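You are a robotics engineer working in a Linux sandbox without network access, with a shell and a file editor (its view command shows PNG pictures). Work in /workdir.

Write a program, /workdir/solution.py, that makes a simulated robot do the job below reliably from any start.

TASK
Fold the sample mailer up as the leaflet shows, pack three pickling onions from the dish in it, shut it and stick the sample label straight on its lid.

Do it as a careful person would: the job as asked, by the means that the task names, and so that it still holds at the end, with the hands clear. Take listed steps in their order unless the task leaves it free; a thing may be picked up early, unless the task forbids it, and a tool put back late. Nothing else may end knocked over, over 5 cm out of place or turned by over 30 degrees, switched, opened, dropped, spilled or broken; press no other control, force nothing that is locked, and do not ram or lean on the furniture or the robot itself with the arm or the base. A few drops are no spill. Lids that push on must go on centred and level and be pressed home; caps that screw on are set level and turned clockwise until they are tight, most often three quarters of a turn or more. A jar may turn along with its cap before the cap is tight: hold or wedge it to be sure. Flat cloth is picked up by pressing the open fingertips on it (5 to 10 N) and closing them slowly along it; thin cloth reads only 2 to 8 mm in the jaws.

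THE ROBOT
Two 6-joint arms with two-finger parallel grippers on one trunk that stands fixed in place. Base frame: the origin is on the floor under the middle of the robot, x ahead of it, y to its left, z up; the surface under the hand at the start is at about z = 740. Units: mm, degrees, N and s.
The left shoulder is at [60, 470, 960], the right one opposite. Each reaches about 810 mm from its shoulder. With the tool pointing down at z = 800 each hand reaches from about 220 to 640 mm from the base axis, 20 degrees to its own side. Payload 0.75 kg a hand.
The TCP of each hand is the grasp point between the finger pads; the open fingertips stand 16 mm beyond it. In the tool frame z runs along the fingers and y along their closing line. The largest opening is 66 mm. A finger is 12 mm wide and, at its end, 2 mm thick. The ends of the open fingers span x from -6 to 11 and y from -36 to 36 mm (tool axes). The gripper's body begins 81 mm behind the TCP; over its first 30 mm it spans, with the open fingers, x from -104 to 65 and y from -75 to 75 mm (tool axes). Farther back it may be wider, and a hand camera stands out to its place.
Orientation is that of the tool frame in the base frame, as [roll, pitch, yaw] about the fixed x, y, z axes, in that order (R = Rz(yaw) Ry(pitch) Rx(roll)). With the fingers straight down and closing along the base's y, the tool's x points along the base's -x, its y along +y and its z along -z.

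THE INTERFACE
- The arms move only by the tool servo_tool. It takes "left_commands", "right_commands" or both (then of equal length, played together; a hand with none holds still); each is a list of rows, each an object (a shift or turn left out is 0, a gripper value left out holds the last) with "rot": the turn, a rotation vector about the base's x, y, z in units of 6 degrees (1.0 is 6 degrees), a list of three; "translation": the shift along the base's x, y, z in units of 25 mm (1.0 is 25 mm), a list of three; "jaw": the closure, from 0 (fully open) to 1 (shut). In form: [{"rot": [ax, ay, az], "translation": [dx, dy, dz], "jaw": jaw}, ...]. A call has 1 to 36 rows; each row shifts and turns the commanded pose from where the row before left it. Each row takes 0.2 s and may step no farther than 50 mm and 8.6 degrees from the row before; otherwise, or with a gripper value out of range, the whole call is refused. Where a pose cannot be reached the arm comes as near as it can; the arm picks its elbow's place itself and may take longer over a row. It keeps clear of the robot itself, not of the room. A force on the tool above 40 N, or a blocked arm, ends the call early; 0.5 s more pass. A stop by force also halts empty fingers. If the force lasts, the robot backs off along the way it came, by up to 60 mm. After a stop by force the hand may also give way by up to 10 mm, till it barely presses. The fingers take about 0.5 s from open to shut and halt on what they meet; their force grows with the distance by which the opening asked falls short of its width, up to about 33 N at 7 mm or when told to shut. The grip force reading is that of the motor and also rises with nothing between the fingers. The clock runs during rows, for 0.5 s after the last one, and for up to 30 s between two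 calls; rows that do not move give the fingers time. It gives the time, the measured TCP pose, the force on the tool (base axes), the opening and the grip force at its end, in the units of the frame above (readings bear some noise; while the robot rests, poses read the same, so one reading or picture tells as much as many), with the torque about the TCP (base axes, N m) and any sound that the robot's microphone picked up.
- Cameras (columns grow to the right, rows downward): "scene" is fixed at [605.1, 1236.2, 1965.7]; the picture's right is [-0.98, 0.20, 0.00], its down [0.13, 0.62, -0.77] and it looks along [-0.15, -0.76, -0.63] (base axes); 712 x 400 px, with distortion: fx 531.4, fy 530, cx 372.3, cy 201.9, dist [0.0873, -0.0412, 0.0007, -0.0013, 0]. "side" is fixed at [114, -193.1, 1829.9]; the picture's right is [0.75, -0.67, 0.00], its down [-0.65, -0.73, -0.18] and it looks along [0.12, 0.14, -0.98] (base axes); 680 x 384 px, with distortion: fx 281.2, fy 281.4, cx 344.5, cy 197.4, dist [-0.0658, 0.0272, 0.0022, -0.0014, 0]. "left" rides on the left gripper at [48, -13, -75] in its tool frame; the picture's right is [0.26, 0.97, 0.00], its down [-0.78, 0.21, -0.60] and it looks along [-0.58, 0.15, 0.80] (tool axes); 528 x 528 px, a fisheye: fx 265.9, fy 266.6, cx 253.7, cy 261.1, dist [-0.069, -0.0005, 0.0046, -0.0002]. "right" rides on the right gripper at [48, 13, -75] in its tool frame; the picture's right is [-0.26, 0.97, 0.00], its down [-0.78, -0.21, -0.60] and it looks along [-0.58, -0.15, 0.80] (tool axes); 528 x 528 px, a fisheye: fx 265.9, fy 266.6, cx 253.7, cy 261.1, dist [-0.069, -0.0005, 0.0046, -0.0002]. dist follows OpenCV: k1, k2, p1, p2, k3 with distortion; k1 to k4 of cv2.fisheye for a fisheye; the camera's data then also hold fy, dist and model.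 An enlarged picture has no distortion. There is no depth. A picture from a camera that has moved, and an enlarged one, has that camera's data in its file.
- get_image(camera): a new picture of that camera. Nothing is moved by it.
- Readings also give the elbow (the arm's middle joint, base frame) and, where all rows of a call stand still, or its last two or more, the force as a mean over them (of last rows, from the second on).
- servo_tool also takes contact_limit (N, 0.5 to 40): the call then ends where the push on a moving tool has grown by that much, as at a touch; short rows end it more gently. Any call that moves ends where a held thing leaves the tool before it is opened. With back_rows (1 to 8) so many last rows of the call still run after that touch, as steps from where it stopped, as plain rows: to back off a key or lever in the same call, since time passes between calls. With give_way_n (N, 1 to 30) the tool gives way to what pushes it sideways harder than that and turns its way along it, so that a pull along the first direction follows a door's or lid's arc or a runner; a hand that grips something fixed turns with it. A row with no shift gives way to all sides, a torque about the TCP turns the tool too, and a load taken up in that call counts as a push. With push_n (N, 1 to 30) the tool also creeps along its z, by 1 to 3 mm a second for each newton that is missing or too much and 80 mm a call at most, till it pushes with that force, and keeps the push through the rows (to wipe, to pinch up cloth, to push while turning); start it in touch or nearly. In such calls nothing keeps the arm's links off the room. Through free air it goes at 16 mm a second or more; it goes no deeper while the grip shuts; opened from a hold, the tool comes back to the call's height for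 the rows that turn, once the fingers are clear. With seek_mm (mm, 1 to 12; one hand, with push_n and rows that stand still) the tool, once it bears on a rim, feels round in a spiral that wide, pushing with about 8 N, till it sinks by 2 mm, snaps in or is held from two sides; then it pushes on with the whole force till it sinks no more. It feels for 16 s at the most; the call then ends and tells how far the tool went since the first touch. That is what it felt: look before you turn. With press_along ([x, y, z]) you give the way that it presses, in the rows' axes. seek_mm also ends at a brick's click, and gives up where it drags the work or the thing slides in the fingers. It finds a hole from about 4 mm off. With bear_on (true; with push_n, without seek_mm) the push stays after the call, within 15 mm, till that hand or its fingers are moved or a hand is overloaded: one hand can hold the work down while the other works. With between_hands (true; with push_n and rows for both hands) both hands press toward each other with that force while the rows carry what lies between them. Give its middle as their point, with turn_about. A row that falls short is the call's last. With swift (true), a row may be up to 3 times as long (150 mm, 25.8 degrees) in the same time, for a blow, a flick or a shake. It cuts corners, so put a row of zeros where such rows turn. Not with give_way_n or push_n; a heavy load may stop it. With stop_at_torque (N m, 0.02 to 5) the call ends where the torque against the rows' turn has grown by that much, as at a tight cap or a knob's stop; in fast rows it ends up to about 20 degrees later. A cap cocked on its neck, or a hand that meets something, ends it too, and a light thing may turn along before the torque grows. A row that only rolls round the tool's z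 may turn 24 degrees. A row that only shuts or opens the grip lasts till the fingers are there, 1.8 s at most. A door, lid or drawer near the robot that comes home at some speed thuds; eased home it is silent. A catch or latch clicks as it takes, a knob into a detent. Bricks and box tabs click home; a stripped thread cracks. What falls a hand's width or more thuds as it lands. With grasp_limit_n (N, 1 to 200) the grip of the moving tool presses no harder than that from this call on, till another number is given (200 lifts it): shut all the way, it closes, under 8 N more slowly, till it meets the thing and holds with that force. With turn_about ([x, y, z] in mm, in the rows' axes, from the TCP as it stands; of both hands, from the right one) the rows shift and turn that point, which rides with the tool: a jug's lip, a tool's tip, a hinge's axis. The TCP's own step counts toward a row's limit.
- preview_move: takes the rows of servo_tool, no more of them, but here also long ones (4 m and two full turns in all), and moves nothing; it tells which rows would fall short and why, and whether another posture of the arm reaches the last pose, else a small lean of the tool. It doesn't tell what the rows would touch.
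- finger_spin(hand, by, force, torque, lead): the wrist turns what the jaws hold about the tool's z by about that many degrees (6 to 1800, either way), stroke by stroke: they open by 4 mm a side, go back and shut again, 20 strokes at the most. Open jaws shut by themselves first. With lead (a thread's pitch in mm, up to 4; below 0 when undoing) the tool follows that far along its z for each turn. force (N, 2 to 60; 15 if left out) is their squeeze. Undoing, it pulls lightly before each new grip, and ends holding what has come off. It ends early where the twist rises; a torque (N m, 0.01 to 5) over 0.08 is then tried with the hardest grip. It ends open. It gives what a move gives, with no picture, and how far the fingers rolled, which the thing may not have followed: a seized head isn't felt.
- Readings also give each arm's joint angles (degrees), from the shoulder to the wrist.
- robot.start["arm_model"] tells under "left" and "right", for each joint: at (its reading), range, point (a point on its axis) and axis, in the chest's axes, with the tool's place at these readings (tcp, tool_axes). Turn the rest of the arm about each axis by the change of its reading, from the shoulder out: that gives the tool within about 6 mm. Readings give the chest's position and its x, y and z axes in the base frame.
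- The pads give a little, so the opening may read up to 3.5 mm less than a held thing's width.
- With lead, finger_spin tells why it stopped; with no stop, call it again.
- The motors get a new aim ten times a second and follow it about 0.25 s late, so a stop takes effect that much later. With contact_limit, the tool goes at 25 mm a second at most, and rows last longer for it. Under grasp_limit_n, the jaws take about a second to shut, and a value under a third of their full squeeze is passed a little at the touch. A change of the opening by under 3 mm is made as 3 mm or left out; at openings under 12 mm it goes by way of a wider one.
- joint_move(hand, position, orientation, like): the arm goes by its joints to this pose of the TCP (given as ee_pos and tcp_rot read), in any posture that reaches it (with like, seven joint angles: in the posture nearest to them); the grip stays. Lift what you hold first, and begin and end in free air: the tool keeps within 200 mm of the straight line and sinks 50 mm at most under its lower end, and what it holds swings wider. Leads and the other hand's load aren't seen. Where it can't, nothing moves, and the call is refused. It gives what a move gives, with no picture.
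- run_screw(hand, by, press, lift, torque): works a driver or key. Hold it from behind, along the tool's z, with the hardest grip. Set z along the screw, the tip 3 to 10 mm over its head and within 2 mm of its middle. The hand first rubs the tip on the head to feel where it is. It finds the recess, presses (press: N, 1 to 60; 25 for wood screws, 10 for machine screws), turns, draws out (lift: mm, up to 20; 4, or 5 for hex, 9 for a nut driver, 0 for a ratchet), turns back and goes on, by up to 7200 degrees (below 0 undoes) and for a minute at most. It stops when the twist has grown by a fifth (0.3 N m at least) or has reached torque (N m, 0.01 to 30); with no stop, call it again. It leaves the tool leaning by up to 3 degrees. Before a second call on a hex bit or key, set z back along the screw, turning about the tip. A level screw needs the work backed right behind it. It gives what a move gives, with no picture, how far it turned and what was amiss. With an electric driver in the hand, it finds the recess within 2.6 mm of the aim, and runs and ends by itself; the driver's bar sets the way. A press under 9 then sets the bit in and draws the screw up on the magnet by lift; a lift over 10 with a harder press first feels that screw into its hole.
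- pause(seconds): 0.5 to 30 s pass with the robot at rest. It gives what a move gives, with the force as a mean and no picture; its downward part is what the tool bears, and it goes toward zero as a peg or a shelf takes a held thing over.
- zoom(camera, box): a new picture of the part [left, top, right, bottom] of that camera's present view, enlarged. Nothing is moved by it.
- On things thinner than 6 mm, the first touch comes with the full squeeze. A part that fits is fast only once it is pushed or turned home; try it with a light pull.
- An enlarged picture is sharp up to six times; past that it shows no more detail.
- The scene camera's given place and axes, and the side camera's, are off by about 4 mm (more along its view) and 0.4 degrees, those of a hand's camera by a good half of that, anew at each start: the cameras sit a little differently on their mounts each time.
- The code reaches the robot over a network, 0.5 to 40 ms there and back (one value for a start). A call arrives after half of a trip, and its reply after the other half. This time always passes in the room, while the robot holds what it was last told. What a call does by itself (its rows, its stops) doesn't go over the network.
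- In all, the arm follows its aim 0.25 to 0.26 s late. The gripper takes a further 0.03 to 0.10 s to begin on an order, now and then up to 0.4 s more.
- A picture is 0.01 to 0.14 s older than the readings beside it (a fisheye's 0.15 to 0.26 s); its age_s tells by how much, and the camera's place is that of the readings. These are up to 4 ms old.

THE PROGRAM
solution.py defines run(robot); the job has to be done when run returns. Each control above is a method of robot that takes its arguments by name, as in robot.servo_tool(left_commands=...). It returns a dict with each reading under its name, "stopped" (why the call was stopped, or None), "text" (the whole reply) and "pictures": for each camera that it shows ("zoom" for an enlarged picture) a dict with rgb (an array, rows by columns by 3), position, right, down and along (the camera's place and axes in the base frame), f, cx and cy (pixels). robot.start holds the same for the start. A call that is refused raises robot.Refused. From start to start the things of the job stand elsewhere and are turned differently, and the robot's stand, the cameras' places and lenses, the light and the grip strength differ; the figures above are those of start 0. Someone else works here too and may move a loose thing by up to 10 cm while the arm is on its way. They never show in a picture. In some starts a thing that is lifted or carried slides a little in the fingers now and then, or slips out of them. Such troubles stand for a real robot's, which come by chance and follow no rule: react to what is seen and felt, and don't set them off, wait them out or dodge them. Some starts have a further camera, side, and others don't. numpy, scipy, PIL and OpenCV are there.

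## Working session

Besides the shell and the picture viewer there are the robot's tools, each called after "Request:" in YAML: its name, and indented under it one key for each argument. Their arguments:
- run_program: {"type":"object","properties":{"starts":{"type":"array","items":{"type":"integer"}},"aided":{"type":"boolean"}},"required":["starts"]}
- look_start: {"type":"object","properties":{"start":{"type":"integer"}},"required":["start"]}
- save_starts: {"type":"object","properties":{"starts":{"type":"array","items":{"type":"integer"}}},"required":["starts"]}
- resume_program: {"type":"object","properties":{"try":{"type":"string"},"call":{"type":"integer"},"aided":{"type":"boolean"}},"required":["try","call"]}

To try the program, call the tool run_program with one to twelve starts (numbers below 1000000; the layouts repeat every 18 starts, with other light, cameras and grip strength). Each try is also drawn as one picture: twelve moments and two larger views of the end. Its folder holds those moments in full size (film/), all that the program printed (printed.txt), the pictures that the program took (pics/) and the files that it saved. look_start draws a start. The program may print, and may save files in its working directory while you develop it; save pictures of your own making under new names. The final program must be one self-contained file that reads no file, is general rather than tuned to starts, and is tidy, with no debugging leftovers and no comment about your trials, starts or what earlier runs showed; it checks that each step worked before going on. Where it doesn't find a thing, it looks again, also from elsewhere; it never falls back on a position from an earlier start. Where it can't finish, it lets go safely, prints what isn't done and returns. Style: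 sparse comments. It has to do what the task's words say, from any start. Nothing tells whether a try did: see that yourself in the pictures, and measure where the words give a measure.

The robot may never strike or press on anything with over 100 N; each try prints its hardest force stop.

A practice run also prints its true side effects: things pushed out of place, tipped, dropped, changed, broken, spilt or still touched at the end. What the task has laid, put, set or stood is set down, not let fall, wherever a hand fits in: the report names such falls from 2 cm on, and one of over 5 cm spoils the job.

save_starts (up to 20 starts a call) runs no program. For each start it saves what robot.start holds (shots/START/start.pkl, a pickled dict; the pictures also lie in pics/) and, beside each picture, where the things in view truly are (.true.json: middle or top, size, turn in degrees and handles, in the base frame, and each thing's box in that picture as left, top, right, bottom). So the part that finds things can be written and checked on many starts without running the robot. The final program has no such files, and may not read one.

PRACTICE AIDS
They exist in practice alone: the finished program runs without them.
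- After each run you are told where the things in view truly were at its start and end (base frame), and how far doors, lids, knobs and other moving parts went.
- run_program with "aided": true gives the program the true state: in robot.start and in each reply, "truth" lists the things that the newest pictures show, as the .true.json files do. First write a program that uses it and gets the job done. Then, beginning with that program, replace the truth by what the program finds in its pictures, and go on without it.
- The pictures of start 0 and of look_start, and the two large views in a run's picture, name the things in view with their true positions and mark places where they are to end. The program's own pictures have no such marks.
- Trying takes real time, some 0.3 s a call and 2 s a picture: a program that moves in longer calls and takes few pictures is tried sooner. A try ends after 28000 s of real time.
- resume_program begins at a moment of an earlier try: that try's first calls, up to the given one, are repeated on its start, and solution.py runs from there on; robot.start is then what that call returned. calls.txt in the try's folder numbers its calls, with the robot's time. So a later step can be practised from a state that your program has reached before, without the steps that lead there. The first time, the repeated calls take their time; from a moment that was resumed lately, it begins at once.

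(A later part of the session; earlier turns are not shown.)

```bash
cd /workdir && cat src/k_run.py src/j_label.py
```

```text
EAR = 82


class Job(Labeller):
    """The steps in their order, each repeated till it is seen to have worked."""

    def __init__(self, rig, mailer):
        super().__init__(rig, mailer)
        self.row, self.packed, self.label, self.smooth = X, [], None, False

    def back_off(self):
        """Both hands let go and draw back along their fingers till these are clear of the card."""
        card = self.mailer.points()
        for hand in self.rig.hands:
            jaw, T = max(0, 1 - (hand.width + 16) / 66), hand.T
            ways = [shifted(T, 10 * Z - far * T[:3, 2]) for far in (30, 50, 70, 90, 110)]
            with suppress(OutOfReach):
                self.rig.move({hand: [(T, jaw, np.zeros(3))] * 3}, grasp_limit_n=200)
                for way in ways:
                    self.rig.move({hand: [way]}, speed=10)
                    if clearance(way, jaw, card) > 12:
                        break

    def withdraw(self, trouble=None, **ranges):
        """Takes both hands clear; after a mishap they first back off and look."""
        for _ in range(3):
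            try:
                if trouble:
                    self.back_off()
                    try:
                        self.look(**ranges)
                    except Lost:
                        self.rise(self.rig.hands, 230)
                elif pushing := [-hand.side for hand in self.rig.hands if hand.push.any()]:
                    self.lift_off(*pushing)
                return self.park(1, -1)
            except Failed as error:
                trouble = error
                log("TROUBLE in withdraw", error, trace())
        raise trouble

    def find_mailer(self, **ranges):
        """Looks for the mailer, from further places while it doesn't show."""
        for at in ((330, 200, 1000), (420, 280, 1020)):
            with suppress(Lost):
                return self.look(**ranges)
            self.travel({hand: (pose(aim(-Z, -X), vec(1, hand.side, 1) * at), hand.jaw) for hand in self.rig.hands}, 230)
        self.look(**ranges)

    def attempt(self, step, done, enough=None, tries=3, **ranges):
        """Runs a step and looks, with the creases that it works on anywhere in their ranges."""
        moved = 0
        while tries and not done():
            trouble = None
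            mark(self, step)
            try:
                step()
            except Failed as error:
                trouble = error
                log("TROUBLE", error, trace())
            self.withdraw(trouble, **ranges)
            self.find_mailer(**ranges)
            self.slack = 0.3 if isinstance(trouble, OutOfReach) else 1.0
            moved += isinstance(trouble, Moved)
            tries -= not isinstance(trouble, Moved) or moved > 3
        if not (enough or done)():
            raise Failed(trouble or "it did not hold")

    def survey(self):
        if len(self.find_dish(3)) < 3:
            raise Failed("three onions are not to be seen")
        self.find_label()
        self.park(1, -1)
        self.find_mailer()

    def raise_back(self):
        self.bring("back")
        if self.angle("back") < 30:
            self.lift_back()
        self.pin_strip()
        self.crease_back(False)

    def raise_front(self):
        self.bring("front")
        if self.angle("front") < 40:
            self.lift_front()
        else:
            self.pin_base()
            self.straddle_front()
        self.crease_front()

    def square_back(self):
        self.bring("front")
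        self.pin_strip()
        self.crease_back(True)

    def ears(self, side):
        self.bring("ears" + suffix(side))
        self.steady(-side)
        for end, name in ((-1, "frontear"), (1, "backear")):
            if (angle := self.angle(name + suffix(side))) < EAR:
                self.ear(side, end, 3 if angle < 50 else 5)

    def side_wall(self, side):
        if side < 0:
            self.bring("sideL", 1 if self.angle("outerL") < 15 else 5)
            self.steady(1)
        else:
            self.carry(-1, self.lane("sideR")[0])
            self.rig.move({self.hand(-1): [(self.hand(-1).aimed, 1, -14 * Z)] * 2}, grasp_limit_n=200)
            self.look()
        if self.angle("outer" + suffix(side)) < 15:
            self.loosen(side)
        if side < 0:
            self.right_up()
        self.roll(side)
        if side > 0:
            self.park(1)
            self.slide(-1, self.lane("box")[0])
            self.let_go(-1)

    def fold(self):
        at_least = lambda least, *names: lambda: self.angle(*names) >= least
        self.attempt(self.raise_back, at_least(52, "back"), back=(0, 90), backearL=(-30, 0), backearR=(-30, 0))
        self.attempt(self.raise_front, at_least(85, "front"), at_least(78, "front"), 4,
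                     front=(0, 100), back=(30, 90), frontearL=(-40, 0), frontearR=(-40, 10))
        self.attempt(self.square_back, at_least(85, "back"), at_least(78, "back"),
                     back=(40, 100), backearL=(-40, 0), backearR=(-40, 0), wingR=(-5, 10))
        walls = {"front": (60, 95), "back": (60, 95)}
        for side in (-1, 1):
            names = [end + "ear" + suffix(side) for end in ("front", "back")]
            self.attempt(partial(self.ears, side), at_least(EAR, *names), at_least(74, *names), **walls, **dict.fromkeys(names, (0, 100)))
        for side in (-1, 1):
            outer, top, inner = (name + suffix(side) for name in ("outer", "top", "inner"))
            self.attempt(partial(self.side_wall, side), lambda: side in self.clicked and self.angle(outer) > 72, tries=4,
                         **walls, **{outer: (0, 95), inner: (0, 110), top: (0, 90)})
            self.fasten(*walls, outer, top, inner, "frontear" + suffix(side), "backear" + suffix(side))

    def pack_one(self):
        self.bring("box")
        loose = self.find_dish(3 - len(self.packed))
        if loose:
            u, v = max(((-46, 20), (46, 20), (0, -8), (0, 20), (-46, -18), (46, -18)),
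                       key=lambda spot: min([np.linalg.norm(p[:2] - spot) for p in self.packed] + [54]))
            side, origin = self.pick(min(loose, key=lambda p: p[1]))
            try:
                self.put(side, u, v)
            except Failed:
                if self.has_onion(side):
                    self.go(side, shifted(origin, 80 * Z), 1, 105)
                    self.set_down(side, origin)
                raise
        self.count(len(self.packed) + 1)

    def pack(self):
        self.attempt(self.pack_one, lambda: len(self.packed) >= 3, tries=7)

    def fold_flaps(self):
        self.bring("box")
        self.crease_lid()

    def lower_lid(self):
        if self.angle("lid") < 25:
            self.bring("shut", 3)
            if self.angle("wingL", "wingR") < 84:
                self.refold_wings()
                self.park(1, -1)
                self.look(lid=(-10, 40), wingL=(60, 110), wingR=(60, 110))
        self.shut()

    def close(self):
        flaps = ("wingL", "wingR", "tuck")
        self.attempt(self.fold_flaps, lambda: self.angle(*flaps) > 45, lid=(-10, 40), **dict.fromkeys(flaps, (-30, 110)))
        self.attempt(self.lower_lid, lambda: self.angle("lid") > 85, lambda: self.angle("lid") > 80, 4,
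                     lid=(0, 95), wingL=(60, 110), wingR=(60, 110))
        self.fasten("lid", *flaps)

    def place_label(self):
        self.bring("shut", 1.5)
        self.take_label()
        self.lay_label()
        self.park(1, -1, height=120)
        self.look()
        self.label = self.label_on_lid()

    def press_label(self):
        self.bring("shut", 1.5)
        self.smooth_label(*self.label[:2])
        self.smooth = True

    def stick(self):
        self.attempt(self.place_label, lambda: self.label is not None, tries=4)
        self.attempt(self.press_label, lambda: self.smooth)


def run(robot):
    rig = Rig(robot)
    job, todo = Job(rig, None), ["folding the mailer", "packing the onions", "shutting the lid", "sticking on the label"]
    begin(job)
    try:
        job.mailer = calibrate(rig)
        job.survey()
        for stage in (job.fold, job.pack, job.close, job.stick):
            stage()
            todo.pop(0)
    except (Failed, robot.Refused) as error:
        log("GAVE UP", error, trace())
        print(f"Not done: {', '.join(todo)} ({error}).")
        with suppress(Failed, robot.Refused):
            if job.mailer:
                job.withdraw(error)
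    finish(job)


LID_TOP = 67.5


class Labeller(Packer):
    """The label: its free end is curled up between upright fingers, then it is laid on the lid."""

    def find_label(self):
        """Where the label lies on its feeder."""
        rig, hand = self.rig, self.hand(1)
        for at in ((340, -385, 940), (400, -330, 980), (300, -440, 960)):
            self.go(1, pose(aim(-Z, -X), at), 0)
            shot = rig.shot(hand.name)
            place, clear = max((fit_label([shot], guess) for guess in spot_labels(shot)), key=lambda found: found[1])
            log("label", place, round(clear, 2))
            if clear > 0.45:
                self.around["feeder"] = apply(label_frame(place, TABLE), box_points((-22, -60, 0), (99, 60, 76), 10))
                return place
        raise Failed("there is no label on the feeder")

    def take_label(self):
        rig, hand = self.rig, self.hand(1)
        place = self.find_label()
        self.go(1, label_frame(place) @ pose(aim(-Z, -Y), (10, 45, 60)), 0)
        place, clear = fit_label([rig.shot(hand.name)], place, reach=6)
        log("label", place, round(clear, 2))
        if clear < 0.35:
            raise Moved("the label has been moved")
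        L = label_frame(place)

        def at(R, along, up, gap=66.0):
            """The middle of the pad on the robot's side, measured from the label's free end."""
            return L @ pose(R, vec(along - 45, 0, up) - R @ (2, -np.sign(R[0, 1]) * gap / 2, 0))

        for tilt, askew in ((16, 0), (11, 16), (6, 22), (2, 26), (-3, 31), (-8, 36)):
            first, last = (turn(X, -a) @ turn(Z, -a) @ aim(-lean(-t), -Y) for t, a in ((tilt, askew), (max(0, tilt - 8), 0)))
            low = -16 * first[2, 2] - 66 * abs(first[2, 1])
            if rig.reaches(hand, at(first, -15, low)) and rig.reaches(hand, at(last, 13, 21, 0)):
                break
        log("stance", tilt, low)
        self.go(1, at(first, -12, 32), 0, 100)
        self.land({hand: at(first, -8.5, low)}, 3)
        rig.fly({hand: [(at(first, -6, low + 2.5), 0, np.zeros(3)), at(first, 3, low + 2.5)]}, speed=2, within=1.5)
        label_state(self, 'push', L)
        rig.move({hand: [at(first, 7, 10), at(first, 12, 18)]}, speed=2)
        label_state(self, 'half', L)
        rig.fly({hand: [at(first, 18, 23), at(last, 22, 22.5)]}, speed=2, spin=3, within=1.5)
        label_state(self, 'curl', L)
        gaps = [*range(66, 11, -6), 0, 0, 0, 0]
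        steps = [(at(last, max(22, 26 - gap / 4), 22.5, gap), 1 - late / 66) for late, gap in zip(gaps, gaps[1:])]
        rig.move({hand: steps}, speed=6.5, grasp_limit_n=200)
        label_state(self, 'shut', L)
        rig.move({hand: [at(last, *to, 0) for to in ((40, 48), (80, 98), (92, 124))]}, speed=4.5)
        label_state(self, 'off', L)

    def lay_label(self, free=65):
        rig, hand, holder = self.rig, self.hand(1), self.hand(-1)

        def at(v, w, slope=50, gap=0):
            """The lower fingertip, measured from where the label's far end is to lie."""
            return self.tool(1, vec(18, 39.5 + v, LID_TOP + w), lean(90 - slope, -90), X, -Y, gap), 1 - gap / 66

        for _ in range(3):
            self.go(1, *at(-free * cos(50), free * sin(50) + 20), 170)
            if self.look() < 6:
                break
        rig.fly({hand: [at(-free * cos(50), free * sin(50) + 4)]}, within=1)
        rig.move({hand: [at(-(free - 1.5) * cos(a), (free - 1.5) * sin(a)) for a in (46, 46, 35, 22, 8, 8)]}, speed=3)
        label_state(self, 'lay', self.mailer.T)
        T = self.tool(-1, vec(-12, 21, LID_TOP), lean(52, 15), facing(52, 15, 90))
        self.go(-1, shifted(T, 22 * Z), 1, 120)
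        self.touch({holder: T}, 6)
        rig.move({hand: [at(1.5 - free, 7, 50, gap) for gap in (7, 14, 20, 20)]})
        rig.move({hand: [at(-20 - free, 8, 50, 20), at(-38 - free, 8, 52, 20)]}, speed=3)
        label_state(self, 'pulled', self.mailer.T)
        self.lift_off(1, -1)

    def label_on_lid(self):
        """The label's place on the lid (u, v and its turn from straight), if it is there."""
        rig, T = self.rig, self.mailer.T
        self.go(1, self.tool(1, vec(45, 0, 140), lean(10), -X), 1, 140)
        place, clear = fit_label([rig.shot("right")], vec(*apply(T, (17, 0, 0))[:2], self.mailer.place[2] + 90), TABLE + LID_TOP, 20)
        found = vec(*apply(inv(T), (*place[:2], TABLE))[:2], place[2] - self.mailer.place[2] - 90)
        log("on lid", found, round(clear, 2))
        return found if clear > 0.25 else None

    def smooth_label(self, u, v):
        """Wipes the label down, along its middle and its sides, while the other hand holds the lid."""
        hand = self.hand(1)

        def at(across, along):
            return self.tool(1, vec(u + across, v + along, LID_TOP), lean(25, -20), facing(25, -20, 0))

        T = self.tool(-1, vec(66, 0, LID_TOP), lean(34))
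        self.travel({hand: (shifted(at(0, 40), 20 * Z), 1), self.hand(-1): (shifted(T, 20 * Z), 1)}, 120)
        self.confirm()
        self.touch({self.hand(-1): T}, 9)
        height = self.touch({hand: at(0, 40)}, 4)[0]
        stops = np.array([(0, 40), (0, 36), (0, -42), (18, -40), (18, 40), (-18, 40), (-18, -44)])
        for a, b in zip(stops, stops[1:]):
            self.work({hand: [(shifted(at(*b), height * Z), 1, self.along(1, vec(*2 * unit(b - a), -4)))]}, speed=5)
        label_state(self, 'wiped', self.mailer.T)
        self.lift_off(1, -1)
```

```bash
cd /workdir && cat src/i_pack.py src/d_things.py; cat exp/e41.py exp/e42.py
```

```text
# Flaps of the lid: a point on the crease, the way out, the hand's tilt, its start behind the lid, its push, its last opening.
TUCK = (vec(5, 109.8), vec(0, 1), 30, -20, 2.5, 22)
WING = (vec(87.3, 60), vec(1, 0), 60, -34, 1.2, 0)


class Packer(Folder):
    """The onions and the lid."""

    def onions(self, shots):
        """The onions in view: those outside the mailer, and (in its frame) those in it."""
        found = [(p, apply(inv(self.mailer.T), p)) for p in find_onions(shots, self.mailer)]
        return [p for p, q in found if np.any(np.abs(q[:2]) > (100, 60))], [q for _, q in found if np.all(np.abs(q[:2]) < (85, 50))]

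    def find_dish(self, least):
        """Looks for loose onions, from further places while fewer than that many show. The dish lies along their row."""
        rig, hand = self.rig, self.hand(-1)
        for at in ((330, 330, 950), (420, 280, 960), (300, 420, 940), (330, 120, 980)):
            self.go(-1, pose(aim(-Z, -X), at), 0)
            loose = self.onions([rig.shot(name) for name in (hand.name, *rig.fixed)])[0]
            if len(loose) >= least:
                break
        if len(loose) >= 3:
            middle = np.mean(loose[:3], 0)
            self.row = np.linalg.svd(loose[:3] - middle)[2][0]
            dish = pose(np.column_stack([self.row, np.cross(Z, self.row), Z]), (*middle[:2], TABLE))
            self.around["dish"] = apply(dish, box_points((-122, -47, 0), (122, 47, 18), 10))
        self.around["onions"] = np.reshape([p + box_points((-18, -18, -18), (18, 18, 22)) for p in loose], (-1, 3))
        log("onions", loose)
        return loose

    def grasp_pose(self, middle):
        """A hand over an onion, pitched as it will be in the mailer, with its camera on a side that the arm allows."""
        for side in (-1, 1):
            hand = self.hand(side)
            for across in (self.row, np.cross(Z, self.row)):
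                for camera in sorted((np.cross(Z, across), np.cross(across, Z)), key=lambda d: d @ vec(1, side, 0)):
                    T = pose(aim(camera * sin(20) - Z * cos(20), camera), middle + 4 * Z)
                    with suppress(OutOfReach):
                        if min(hand.posture(shifted(T, up * Z))[4] for up in (0, 90)) > 15 and clearance(T, 0, BOUNDS) > 5:
                            return side, T
        raise OutOfReach("an onion lies out of reach")

    def pick(self, middle):
        """Takes up an onion, following it if it has been moved. Tells which hand has it, and from where."""
        rig = self.rig
        for _ in range(3):
            side, T = self.grasp_pose(middle)
            hand = self.hand(side)
            self.go(side, shifted(T, 75 * Z), 0.1, 100)
            near = self.onions([rig.shot(hand.name)])[0]
            if not near:
                raise Moved("an onion has been moved")
            middle, last = min(near, key=lambda p: np.linalg.norm(p - middle)), middle
            log("onion", last, middle, [t['centre'] for t in rig.robot.get_image(camera=hand.name).get('truth', []) if t['name'] == 'pickling onion'])
            if np.linalg.norm(middle - last) < 20:
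                break
        T = shifted(T, middle - last)
        rig.fly({hand: [shifted(T, -40 * T[:3, 2])]}, within=1.5)
        rig.move({hand: [T]}, speed=10)
        rig.move({hand: [(T, 1)] * 8}, grasp_limit_n=8)
        log("grip", hand.width, rig.reply['left_grasp_force'], (hand.T - T)[:3, 3])
        rig.move({hand: [shifted(T, 80 * Z)]}, speed=16)
        if not self.has_onion(side):
            raise Failed("an onion was missed")
        return side, T

    def has_onion(self, side):
        return 28 < self.hand(side).width < 56

    def set_down(self, side, T):
        rig, hand = self.rig, self.hand(side)
        rig.fly({hand: [shifted(T, 12 * Z)]}, speed=12, within=2)
        rig.move({hand: [T]}, speed=4)
        rep(self, 'set %s' % (hand.T - T)[:3, 3])
        rig.move({hand: [(hand.aimed, 1 - min(hand.width + 11, 66) / 66)] * 4}, grasp_limit_n=200)
        rig.move({hand: [shifted(T, 85 * Z)]}, speed=12)

    def put(self, side, u, v):
        """Sets the onion in a hand on the mailer's floor."""
        for _ in range(3):
            back = turn(X, np.interp(v, (-22, 20), (8, 24))) @ lean(-side * u / 4.5)
            T = self.tool(side, vec(side * u, v, 29) - 16 * back, back, Y)
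            self.go(side, shifted(T, 85 * Z), 1, 105)
            if self.look() < 6:
                break
        if not self.has_onion(side):
            raise Failed("an onion slipped")
        self.set_down(side, T)

    def count(self, expected):
        """Looks into the mailer, from further places while fewer onions show than are expected."""
        shots = []
        for u, tilt in ((15, 10), (50, 5), (-25, 20)):
            self.go(-1, self.tool(-1, vec(u, -20, 120), turn(X, 25) @ lean(tilt), Y), 0, 130)
            shots.append(self.rig.shot("left"))
            self.packed = self.onions(shots)[1]
            log("packed", self.packed)
            if len(self.packed) >= expected:
                break

    def on_lid(self, side, u, s, n, tilt, gap, finger=False):
        """Jaws across the lid; s runs up from its hinge and n out of its inner face. finger: the tip on that side is meant."""
        F = panel_frames(self.mailer.angles)["lid"]
        back, camera = F[:3, :3] @ vec(sin(tilt), cos(tilt), 0), F[:3, :3] @ vec(-cos(tilt), sin(tilt), 0)
        return self.tool(side, apply(F, (u, 121.4 + s, n)), back, camera, F[:3, 2] if finger else None, gap), 1 - gap / 66

    def over_wing(self, side):
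        """Open jaws on either side of a wing: clear of it, and at the lid."""
        n = 27 * sin(self.angle("wing" + suffix(side)))
        return self.on_lid(side, 170, 100, n, 75, 66), self.on_lid(side, 56, 72, n, 75, 66)

    def hold_lid(self, side):
        hand, (clear, near) = self.hand(side), self.over_wing(side)
        self.go(side, *clear)
        self.confirm()
        self.rig.fly({hand: [near]}, speed=15, within=1.5)
        self.rig.move({hand: [self.on_lid(side, 56, 72, 0, 75, 0)] * 4}, grasp_limit_n=200)

    def flap_path(self, side, flap, further=0):
        """One finger sweeps a flap of the lid round to its inner face while the other passes behind the lid."""
        hinge, out, tilt, behind, force, _ = flap
        steps = ((60, behind - 2, 0), (38, behind, 0), (41, 10, 1), (37, 32, 1), (26 + further / 3, 42 + further, 0.8),
                 (8 + further / 3, 46 + further, 0.4), (-14 + further / 3, 42 + further / 2, 0), (-30, 31, 0))
        return [(*self.on_lid(side, *hinge + d * out, n, tilt, 66, True), self.along(side, -force * push * Y)) for d, n, push in steps]

    def squeeze_path(self, side, flap):
        hinge, out, tilt, _, _, gap = flap
        steps = (-2, 52), (2, 38), (gap / 2 + 2, gap + 12), *[(gap / 2, gap)] * 4
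        return [self.on_lid(side, *hinge - 36 * out, n, tilt, g) for n, g in steps]

    def crease_flap(self, side, flap, further):
        """Tells if it ends with the flap squeezed toward the lid. further allows for the mailer giving way to a stiff crease."""
        rig, hand, holder, path = self.rig, self.hand(side), self.hand(-side), self.flap_path(side, flap, further)
        hinge, out, tilt, *_ = flap
        self.go(side, *path[0][:2])
        rig.fly({hand: [path[1]]}, speed=15)
        for T, jaw, push in path[2:]:
            self.work({hand: [(T, jaw, push)], holder: [(holder.aimed, None, -push)]}, speed=6)
            rep(self, 'swept %s %s' % tuple(self.mailer.T[:3, :3].T @ (h.T - h.aimed)[:3, 3] for h in rig.hands), 'wingL', 'wingR', 'tuck', 'lid')
            if np.linalg.norm(difference(hand.T, hand.aimed)[:3]) > 16:
                away = [(*self.on_lid(side, *hinge + d * out, 30, tilt, 66, True), np.zeros(3)) for d in (20, 75)]
                self.work({hand: away, holder: [(holder.aimed, None, np.zeros(3))]}, speed=8)
                log("JAM")
                return False
        self.work({hand: self.squeeze_path(side, flap)}, speed=4, grasp_limit_n=15)
        rep(self, 'squeezed %.1f' % hand.width, 'wingL', 'wingR', 'tuck', 'lid', 'back')
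        return True

    def leave_flap(self, flap, *sides):
        """Lets a squeezed flap spring back slowly against the finger."""
        hinge, out, tilt, _, _, least = flap
        steps = (-36, 7, 14), (-36, 12, 24), (-33, 18, 36), (-30, 24, 50), (-26, 28, 66), (-12, 36, 66), (8, 38, 66), (26, 34, 66), (75, 34, 66)
        self.rig.move({self.hand(side): [self.on_lid(side, *hinge + d * out, max(n, least + 4), tilt, gap, True)
                                         for d, n, gap in steps if gap > least + 4 for _ in range(2)] for side in sides}, speed=6, grasp_limit_n=200)
        rep(self, 'left', 'wingL', 'wingR', 'tuck', 'lid', 'back')

    def fold_wing(self, side):
        """Ends with the wing pinched flat on the lid, which the jaws feel as two layers of card."""
        name = "wing" + suffix(side)
        for _ in range(3):
            if self.crease_flap(side, WING, 8 if self.angle(name) < 12 else 0):
                if 4.5 < self.hand(side).width < 12:
                    return self.expect(**{name: 170})
                self.leave_flap(WING, side)
            self.look(**{name: (-40, 110)})
        raise Failed("a wing of the lid won't fold")

    def crease_lid(self):
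        """One hand holds the lid while the other folds the tuck flap and its own wing; then they swap."""
        side = 1 if self.angle("wingL") < max(45, self.angle("wingR")) else -1
        self.hold_lid(-side)
        for further in (9, 14, 3):
            if self.angle("tuck") > 48:
                break
            if self.crease_flap(side, TUCK, further):
                self.leave_flap(TUCK, side)
                self.expect(tuck=78)
            self.look(tuck=(0, 110))
        if self.angle("tuck") < 45:
            raise Failed("the tuck flap won't fold")
        self.fold_wing(side)
        clear, near = self.over_wing(-side)
        self.rig.move({self.hand(-side): [near] * 3 + [clear]}, speed=12)
        self.fold_wing(-side)
        self.leave_wings()

    def leave_wings(self):
        self.rig.wait(8)
        self.leave_flap(WING, -1)
        self.leave_flap(WING, 1)
        self.expect(wingR=98, wingL=98)

    def refold_wings(self):
        """Both hands sweep the creased wings in at once, so that their pushes cancel."""
        paths = {side: [step[:2] for step in self.flap_path(side, WING)] for side in (1, -1)}
        self.travel({self.hand(side): path[0] for side, path in paths.items()})
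        self.confirm()
        self.work({self.hand(side): path[1:] for side, path in paths.items()}, speed=6)
        self.work({self.hand(side): self.squeeze_path(side, WING) for side in paths}, speed=4, grasp_limit_n=15)
        self.leave_wings()

    def corner_pose(self, lid, tuck, wider=0):
        """One fingertip on the lid and the other on the tuck flap."""
        frames = panel_frames({**self.mailer.angles, "lid": lid, "tuck": tuck})
        rear, front = apply(frames["lid"], (15, 199, -2)), apply(frames["tuck"], (15, 271, -2))
        gap = np.linalg.norm(rear - front)
        back = np.cross(X, rear - front) / gap * cos(28) + X * sin(28)
        return self.tool(1, (rear + front) / 2, back, X), max(0, 1 - (gap + wider) / 66)

    def shut(self):
        """Pinches the tuck flap in toward the lid, swings both down till the flap is behind the front wall, and presses the lid home."""
        rig, hand, lid = self.rig, self.hand(1), self.angle("lid")
        N = ('lid', 'tuck', 'back', 'front', 'wingL', 'wingR')

        def on_top(a, pitch, gap):
            at = apply(panel_frames({**self.mailer.angles, "lid": a})["lid"], (15, 199, -2))
            return self.tool(1, at, turn(X, pitch) @ lean(20), X, Y, gap), 1 - gap / 66

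        steps = [(p[0], on_top(*p)) for p in ((71, 30, 54), (75, 20, 64), (83, 10, 66), (92, 5, 66)) if p[0] >= min(lid, 83)]
        T, jaw = steps[0][1]
        if lid < 58:
            tuck, pinched = np.interp(lid, (5, 35), (116, 80)), min(lid + 14, 55)
            arc = [*np.linspace((lid, tuck), (pinched, 118), 4), *np.linspace((pinched, 118), (68, 118), 6)[1:]]
            steps, (T, jaw) = [(a, self.corner_pose(a, t)) for a, t in arc] + steps, self.corner_pose(lid, tuck, 17)
        out = unit(Z + unit(np.cross(self.along(1, X), np.cross(self.along(1, X), T[:3, 2]))))
        self.go(1, shifted(T, 58 * out), jaw, 200)
        self.confirm()
        rig.fly({hand: [shifted(T, 48 * out)]}, within=1.5)
        for a, step in [(lid, (T, jaw))] + steps:
            self.work({hand: [step] * 2}, speed=4, spin=4)
            rep(self, 'arc %d %s w%.0f g%.1f' % (a, self.mailer.T[:3, :3].T @ (hand.T - hand.aimed)[:3, 3], hand.width, rig.reply['right_grasp_force']), *N)
            if np.linalg.norm(difference(hand.T, hand.aimed)[:3]) > 20:
                raise Failed("the lid is blocked")
            self.expect(lid=min(a, 90))
        self.press({hand: hand.aimed}, 7)
        rep(self, 'home %s' % hand.force, *N)
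        self.rise([hand], 190)
        self.expect(tuck=90)


def level_grid(low, high, z, step):
    grid = np.mgrid[low[0]:high[0]:step, low[1]:high[1]:step].transpose(1, 2, 0)
    return np.dstack([grid, np.full(grid.shape[:2], z)])


def onion_colour(shot, mailer):
    """Where a picture is yellower than the mailer's card."""
    uv = shot.project(mailer.points())[None]
    hues = sample(shot.hue, uv)[shot.inside(uv) & (sample(shot.card, uv) > 0.5)]
    hue = np.median(hues) if len(hues) > 40 else 0.55
    return shot.card * np.clip((shot.hue - hue - 0.04) / 0.06, 0, 1) * np.clip((shot.light - 0.2) / 0.15, 0, 1)


def find_onions(shots, mailer):
    """The middles of the onions in view, the surest first."""
    grid = level_grid((130, -440), (660, 600), TABLE + 23, 2.0)
    onion, table = np.zeros((2, *grid.shape[:2]))
    for shot in shots:
        uv = shot.project(grid)
        weight = shot.inside(uv) * (1 if shot.fisheye else 0.4)
        onion += weight * sample(onion_colour(shot, mailer), uv)
        table += weight * sample(shot.clear, uv)
    mask = onion / (onion + 2 * table + 0.1)
    r = 2 * np.hypot(*np.mgrid[-20:21, -20:21])
    disc, ring = r < 19, (r > 28) & (r < 40)
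    score, found = cv2.filter2D(mask, -1, disc / disc.sum() - ring / ring.sum()), []
    while score.max() > 0.3:
        middle = grid[np.unravel_index(score.argmax(), score.shape)]
        score[np.linalg.norm(grid - middle, axis=2) < 34] = 0
        for _ in range(3):
            near = mask * (np.linalg.norm(grid - middle, axis=2) < 23)
            middle = np.tensordot(near, grid) / near.sum()
        found.append(middle)
    return found


FEEDER_TOP = TABLE + 75


def label_frame(place, z=FEEDER_TOP):
    """x runs along the label from its free end, y across it; the origin is its middle."""
    return pose(turn(Z, place[2]), (*place[:2], z))


def spot_labels(shot):
    """The likeliest places of a white label on its dark feeder: x, y and heading."""
    grid = level_grid((120, -600), (560, -180), FEEDER_TOP, 3.0)
    cells = np.mgrid[-110:111:3, -110:111:3, 0:1].reshape(3, -1).T
    uv, headings, scores = shot.project(grid), range(-60, 61, 6), []
    light, shown = sample(shot.light, uv), shot.inside(uv)
    shade = np.where(shown, np.clip(light / np.percentile(light[shown], 85), 0.4, 0.8) * 5 - 3, 0)
    for heading in headings:
        a, b, _ = (cells @ turn(Z, heading)).T.reshape(3, 74, 74)
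        white = (np.abs(a) < 42) & (np.abs(b) < 27)
        dark = (a > -15) & (a < 90) & (np.abs(b) < 55) & ((a > 48) | (np.abs(b) > 33))
        scores.append(np.minimum(cv2.filter2D(shade, -1, white / white.sum()), cv2.filter2D(shade, -1, -1.0 * dark / dark.sum())))
    scores, places = np.array(scores), []
    for _ in range(4):
        k, i, j = np.unravel_index(scores.argmax(), scores.shape)
        places.append(vec(*grid[i, j, :2], headings[k]))
        scores[:, np.linalg.norm(grid - grid[i, j], axis=2) < 30] = -1
    return places


def fit_label(shots, place, z=FEEDER_TOP, reach=12):
    """The place near this one at which the label's outline parts white from darker ground, and how clearly it does."""
    along, across = np.arange(-42, 43, 3.0), np.arange(-27, 28, 3.0)
    rim = np.array([(a, 30 * s, 0, 0, s, 0) for a in along for s in (1, -1)] + [(45 * s, b, 0, s, 0, 0) for b in across for s in (1, -1)])
    for step, width in ((reach / 4, 3.0), (1.0, 1.5), (0.3, 1.0)):
        offsets = np.mgrid[-4:5, -4:5, -4:5].reshape(3, -1).T * (step, step, min(step, 2.0))
        frames = np.array([label_frame(place + d, z) for d in offsets])
        inner, outer = (np.einsum("kij,nj->kni", frames[:, :3, :3], rim[:, :3] + k * rim[:, 3:]) + frames[:, None, :3, 3]
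                        for k in (-width, width))
        score = 0
        for shot in shots:
            a, b, blue = shot.project(inner), shot.project(outer), shot.colour[..., 2]
            score = score + np.mean(np.clip(sample(blue, a) - sample(blue, b), -0.1, 0.4) * shot.inside(b), 1)
        place = place + offsets[score.argmax()]
    return place, score.max() / 0.4
_run=run
def run(robot):
    if robot.start['time']<1: return _run(robot)
    import glob
    t=robot.start['time']
    for p in glob.glob('/workdir/runs/1[12-9]*/s*.pkl'):
        log0=open(os.path.dirname(p)+'/log.txt').read()
        if 'saved %s t %s\n'%(os.path.basename(p)[:-4],round(t,1)) in log0 and np.abs(pickle.load(open(p,'rb'))['src']['left']['read'][:3,3]-robot.start['left_ee_pos']).max()<1: break
    else: raise Exception('no pkl for %s'%t)
    job=load(robot,p,Job);log(p)
    try: experiment(job)
    except Failed as e: log('GAVE UP',e,trace())
    finish(job)
def experiment(job):
    job.close();job.stick();job.withdraw()
def run(robot):
    rig=Rig(robot);job=Job(rig,None);begin(job)
    job.mailer=calibrate(rig);hand=rig.right
    job.take_label()
    t=[t for t in rig.robot.get_image(camera='right')['truth'] if t['name']=='sample label']
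    log('in hand',[apply(inv(hand.T),k['centre']) for k in t],t)
    rig.robot.get_image(camera='scene')
```

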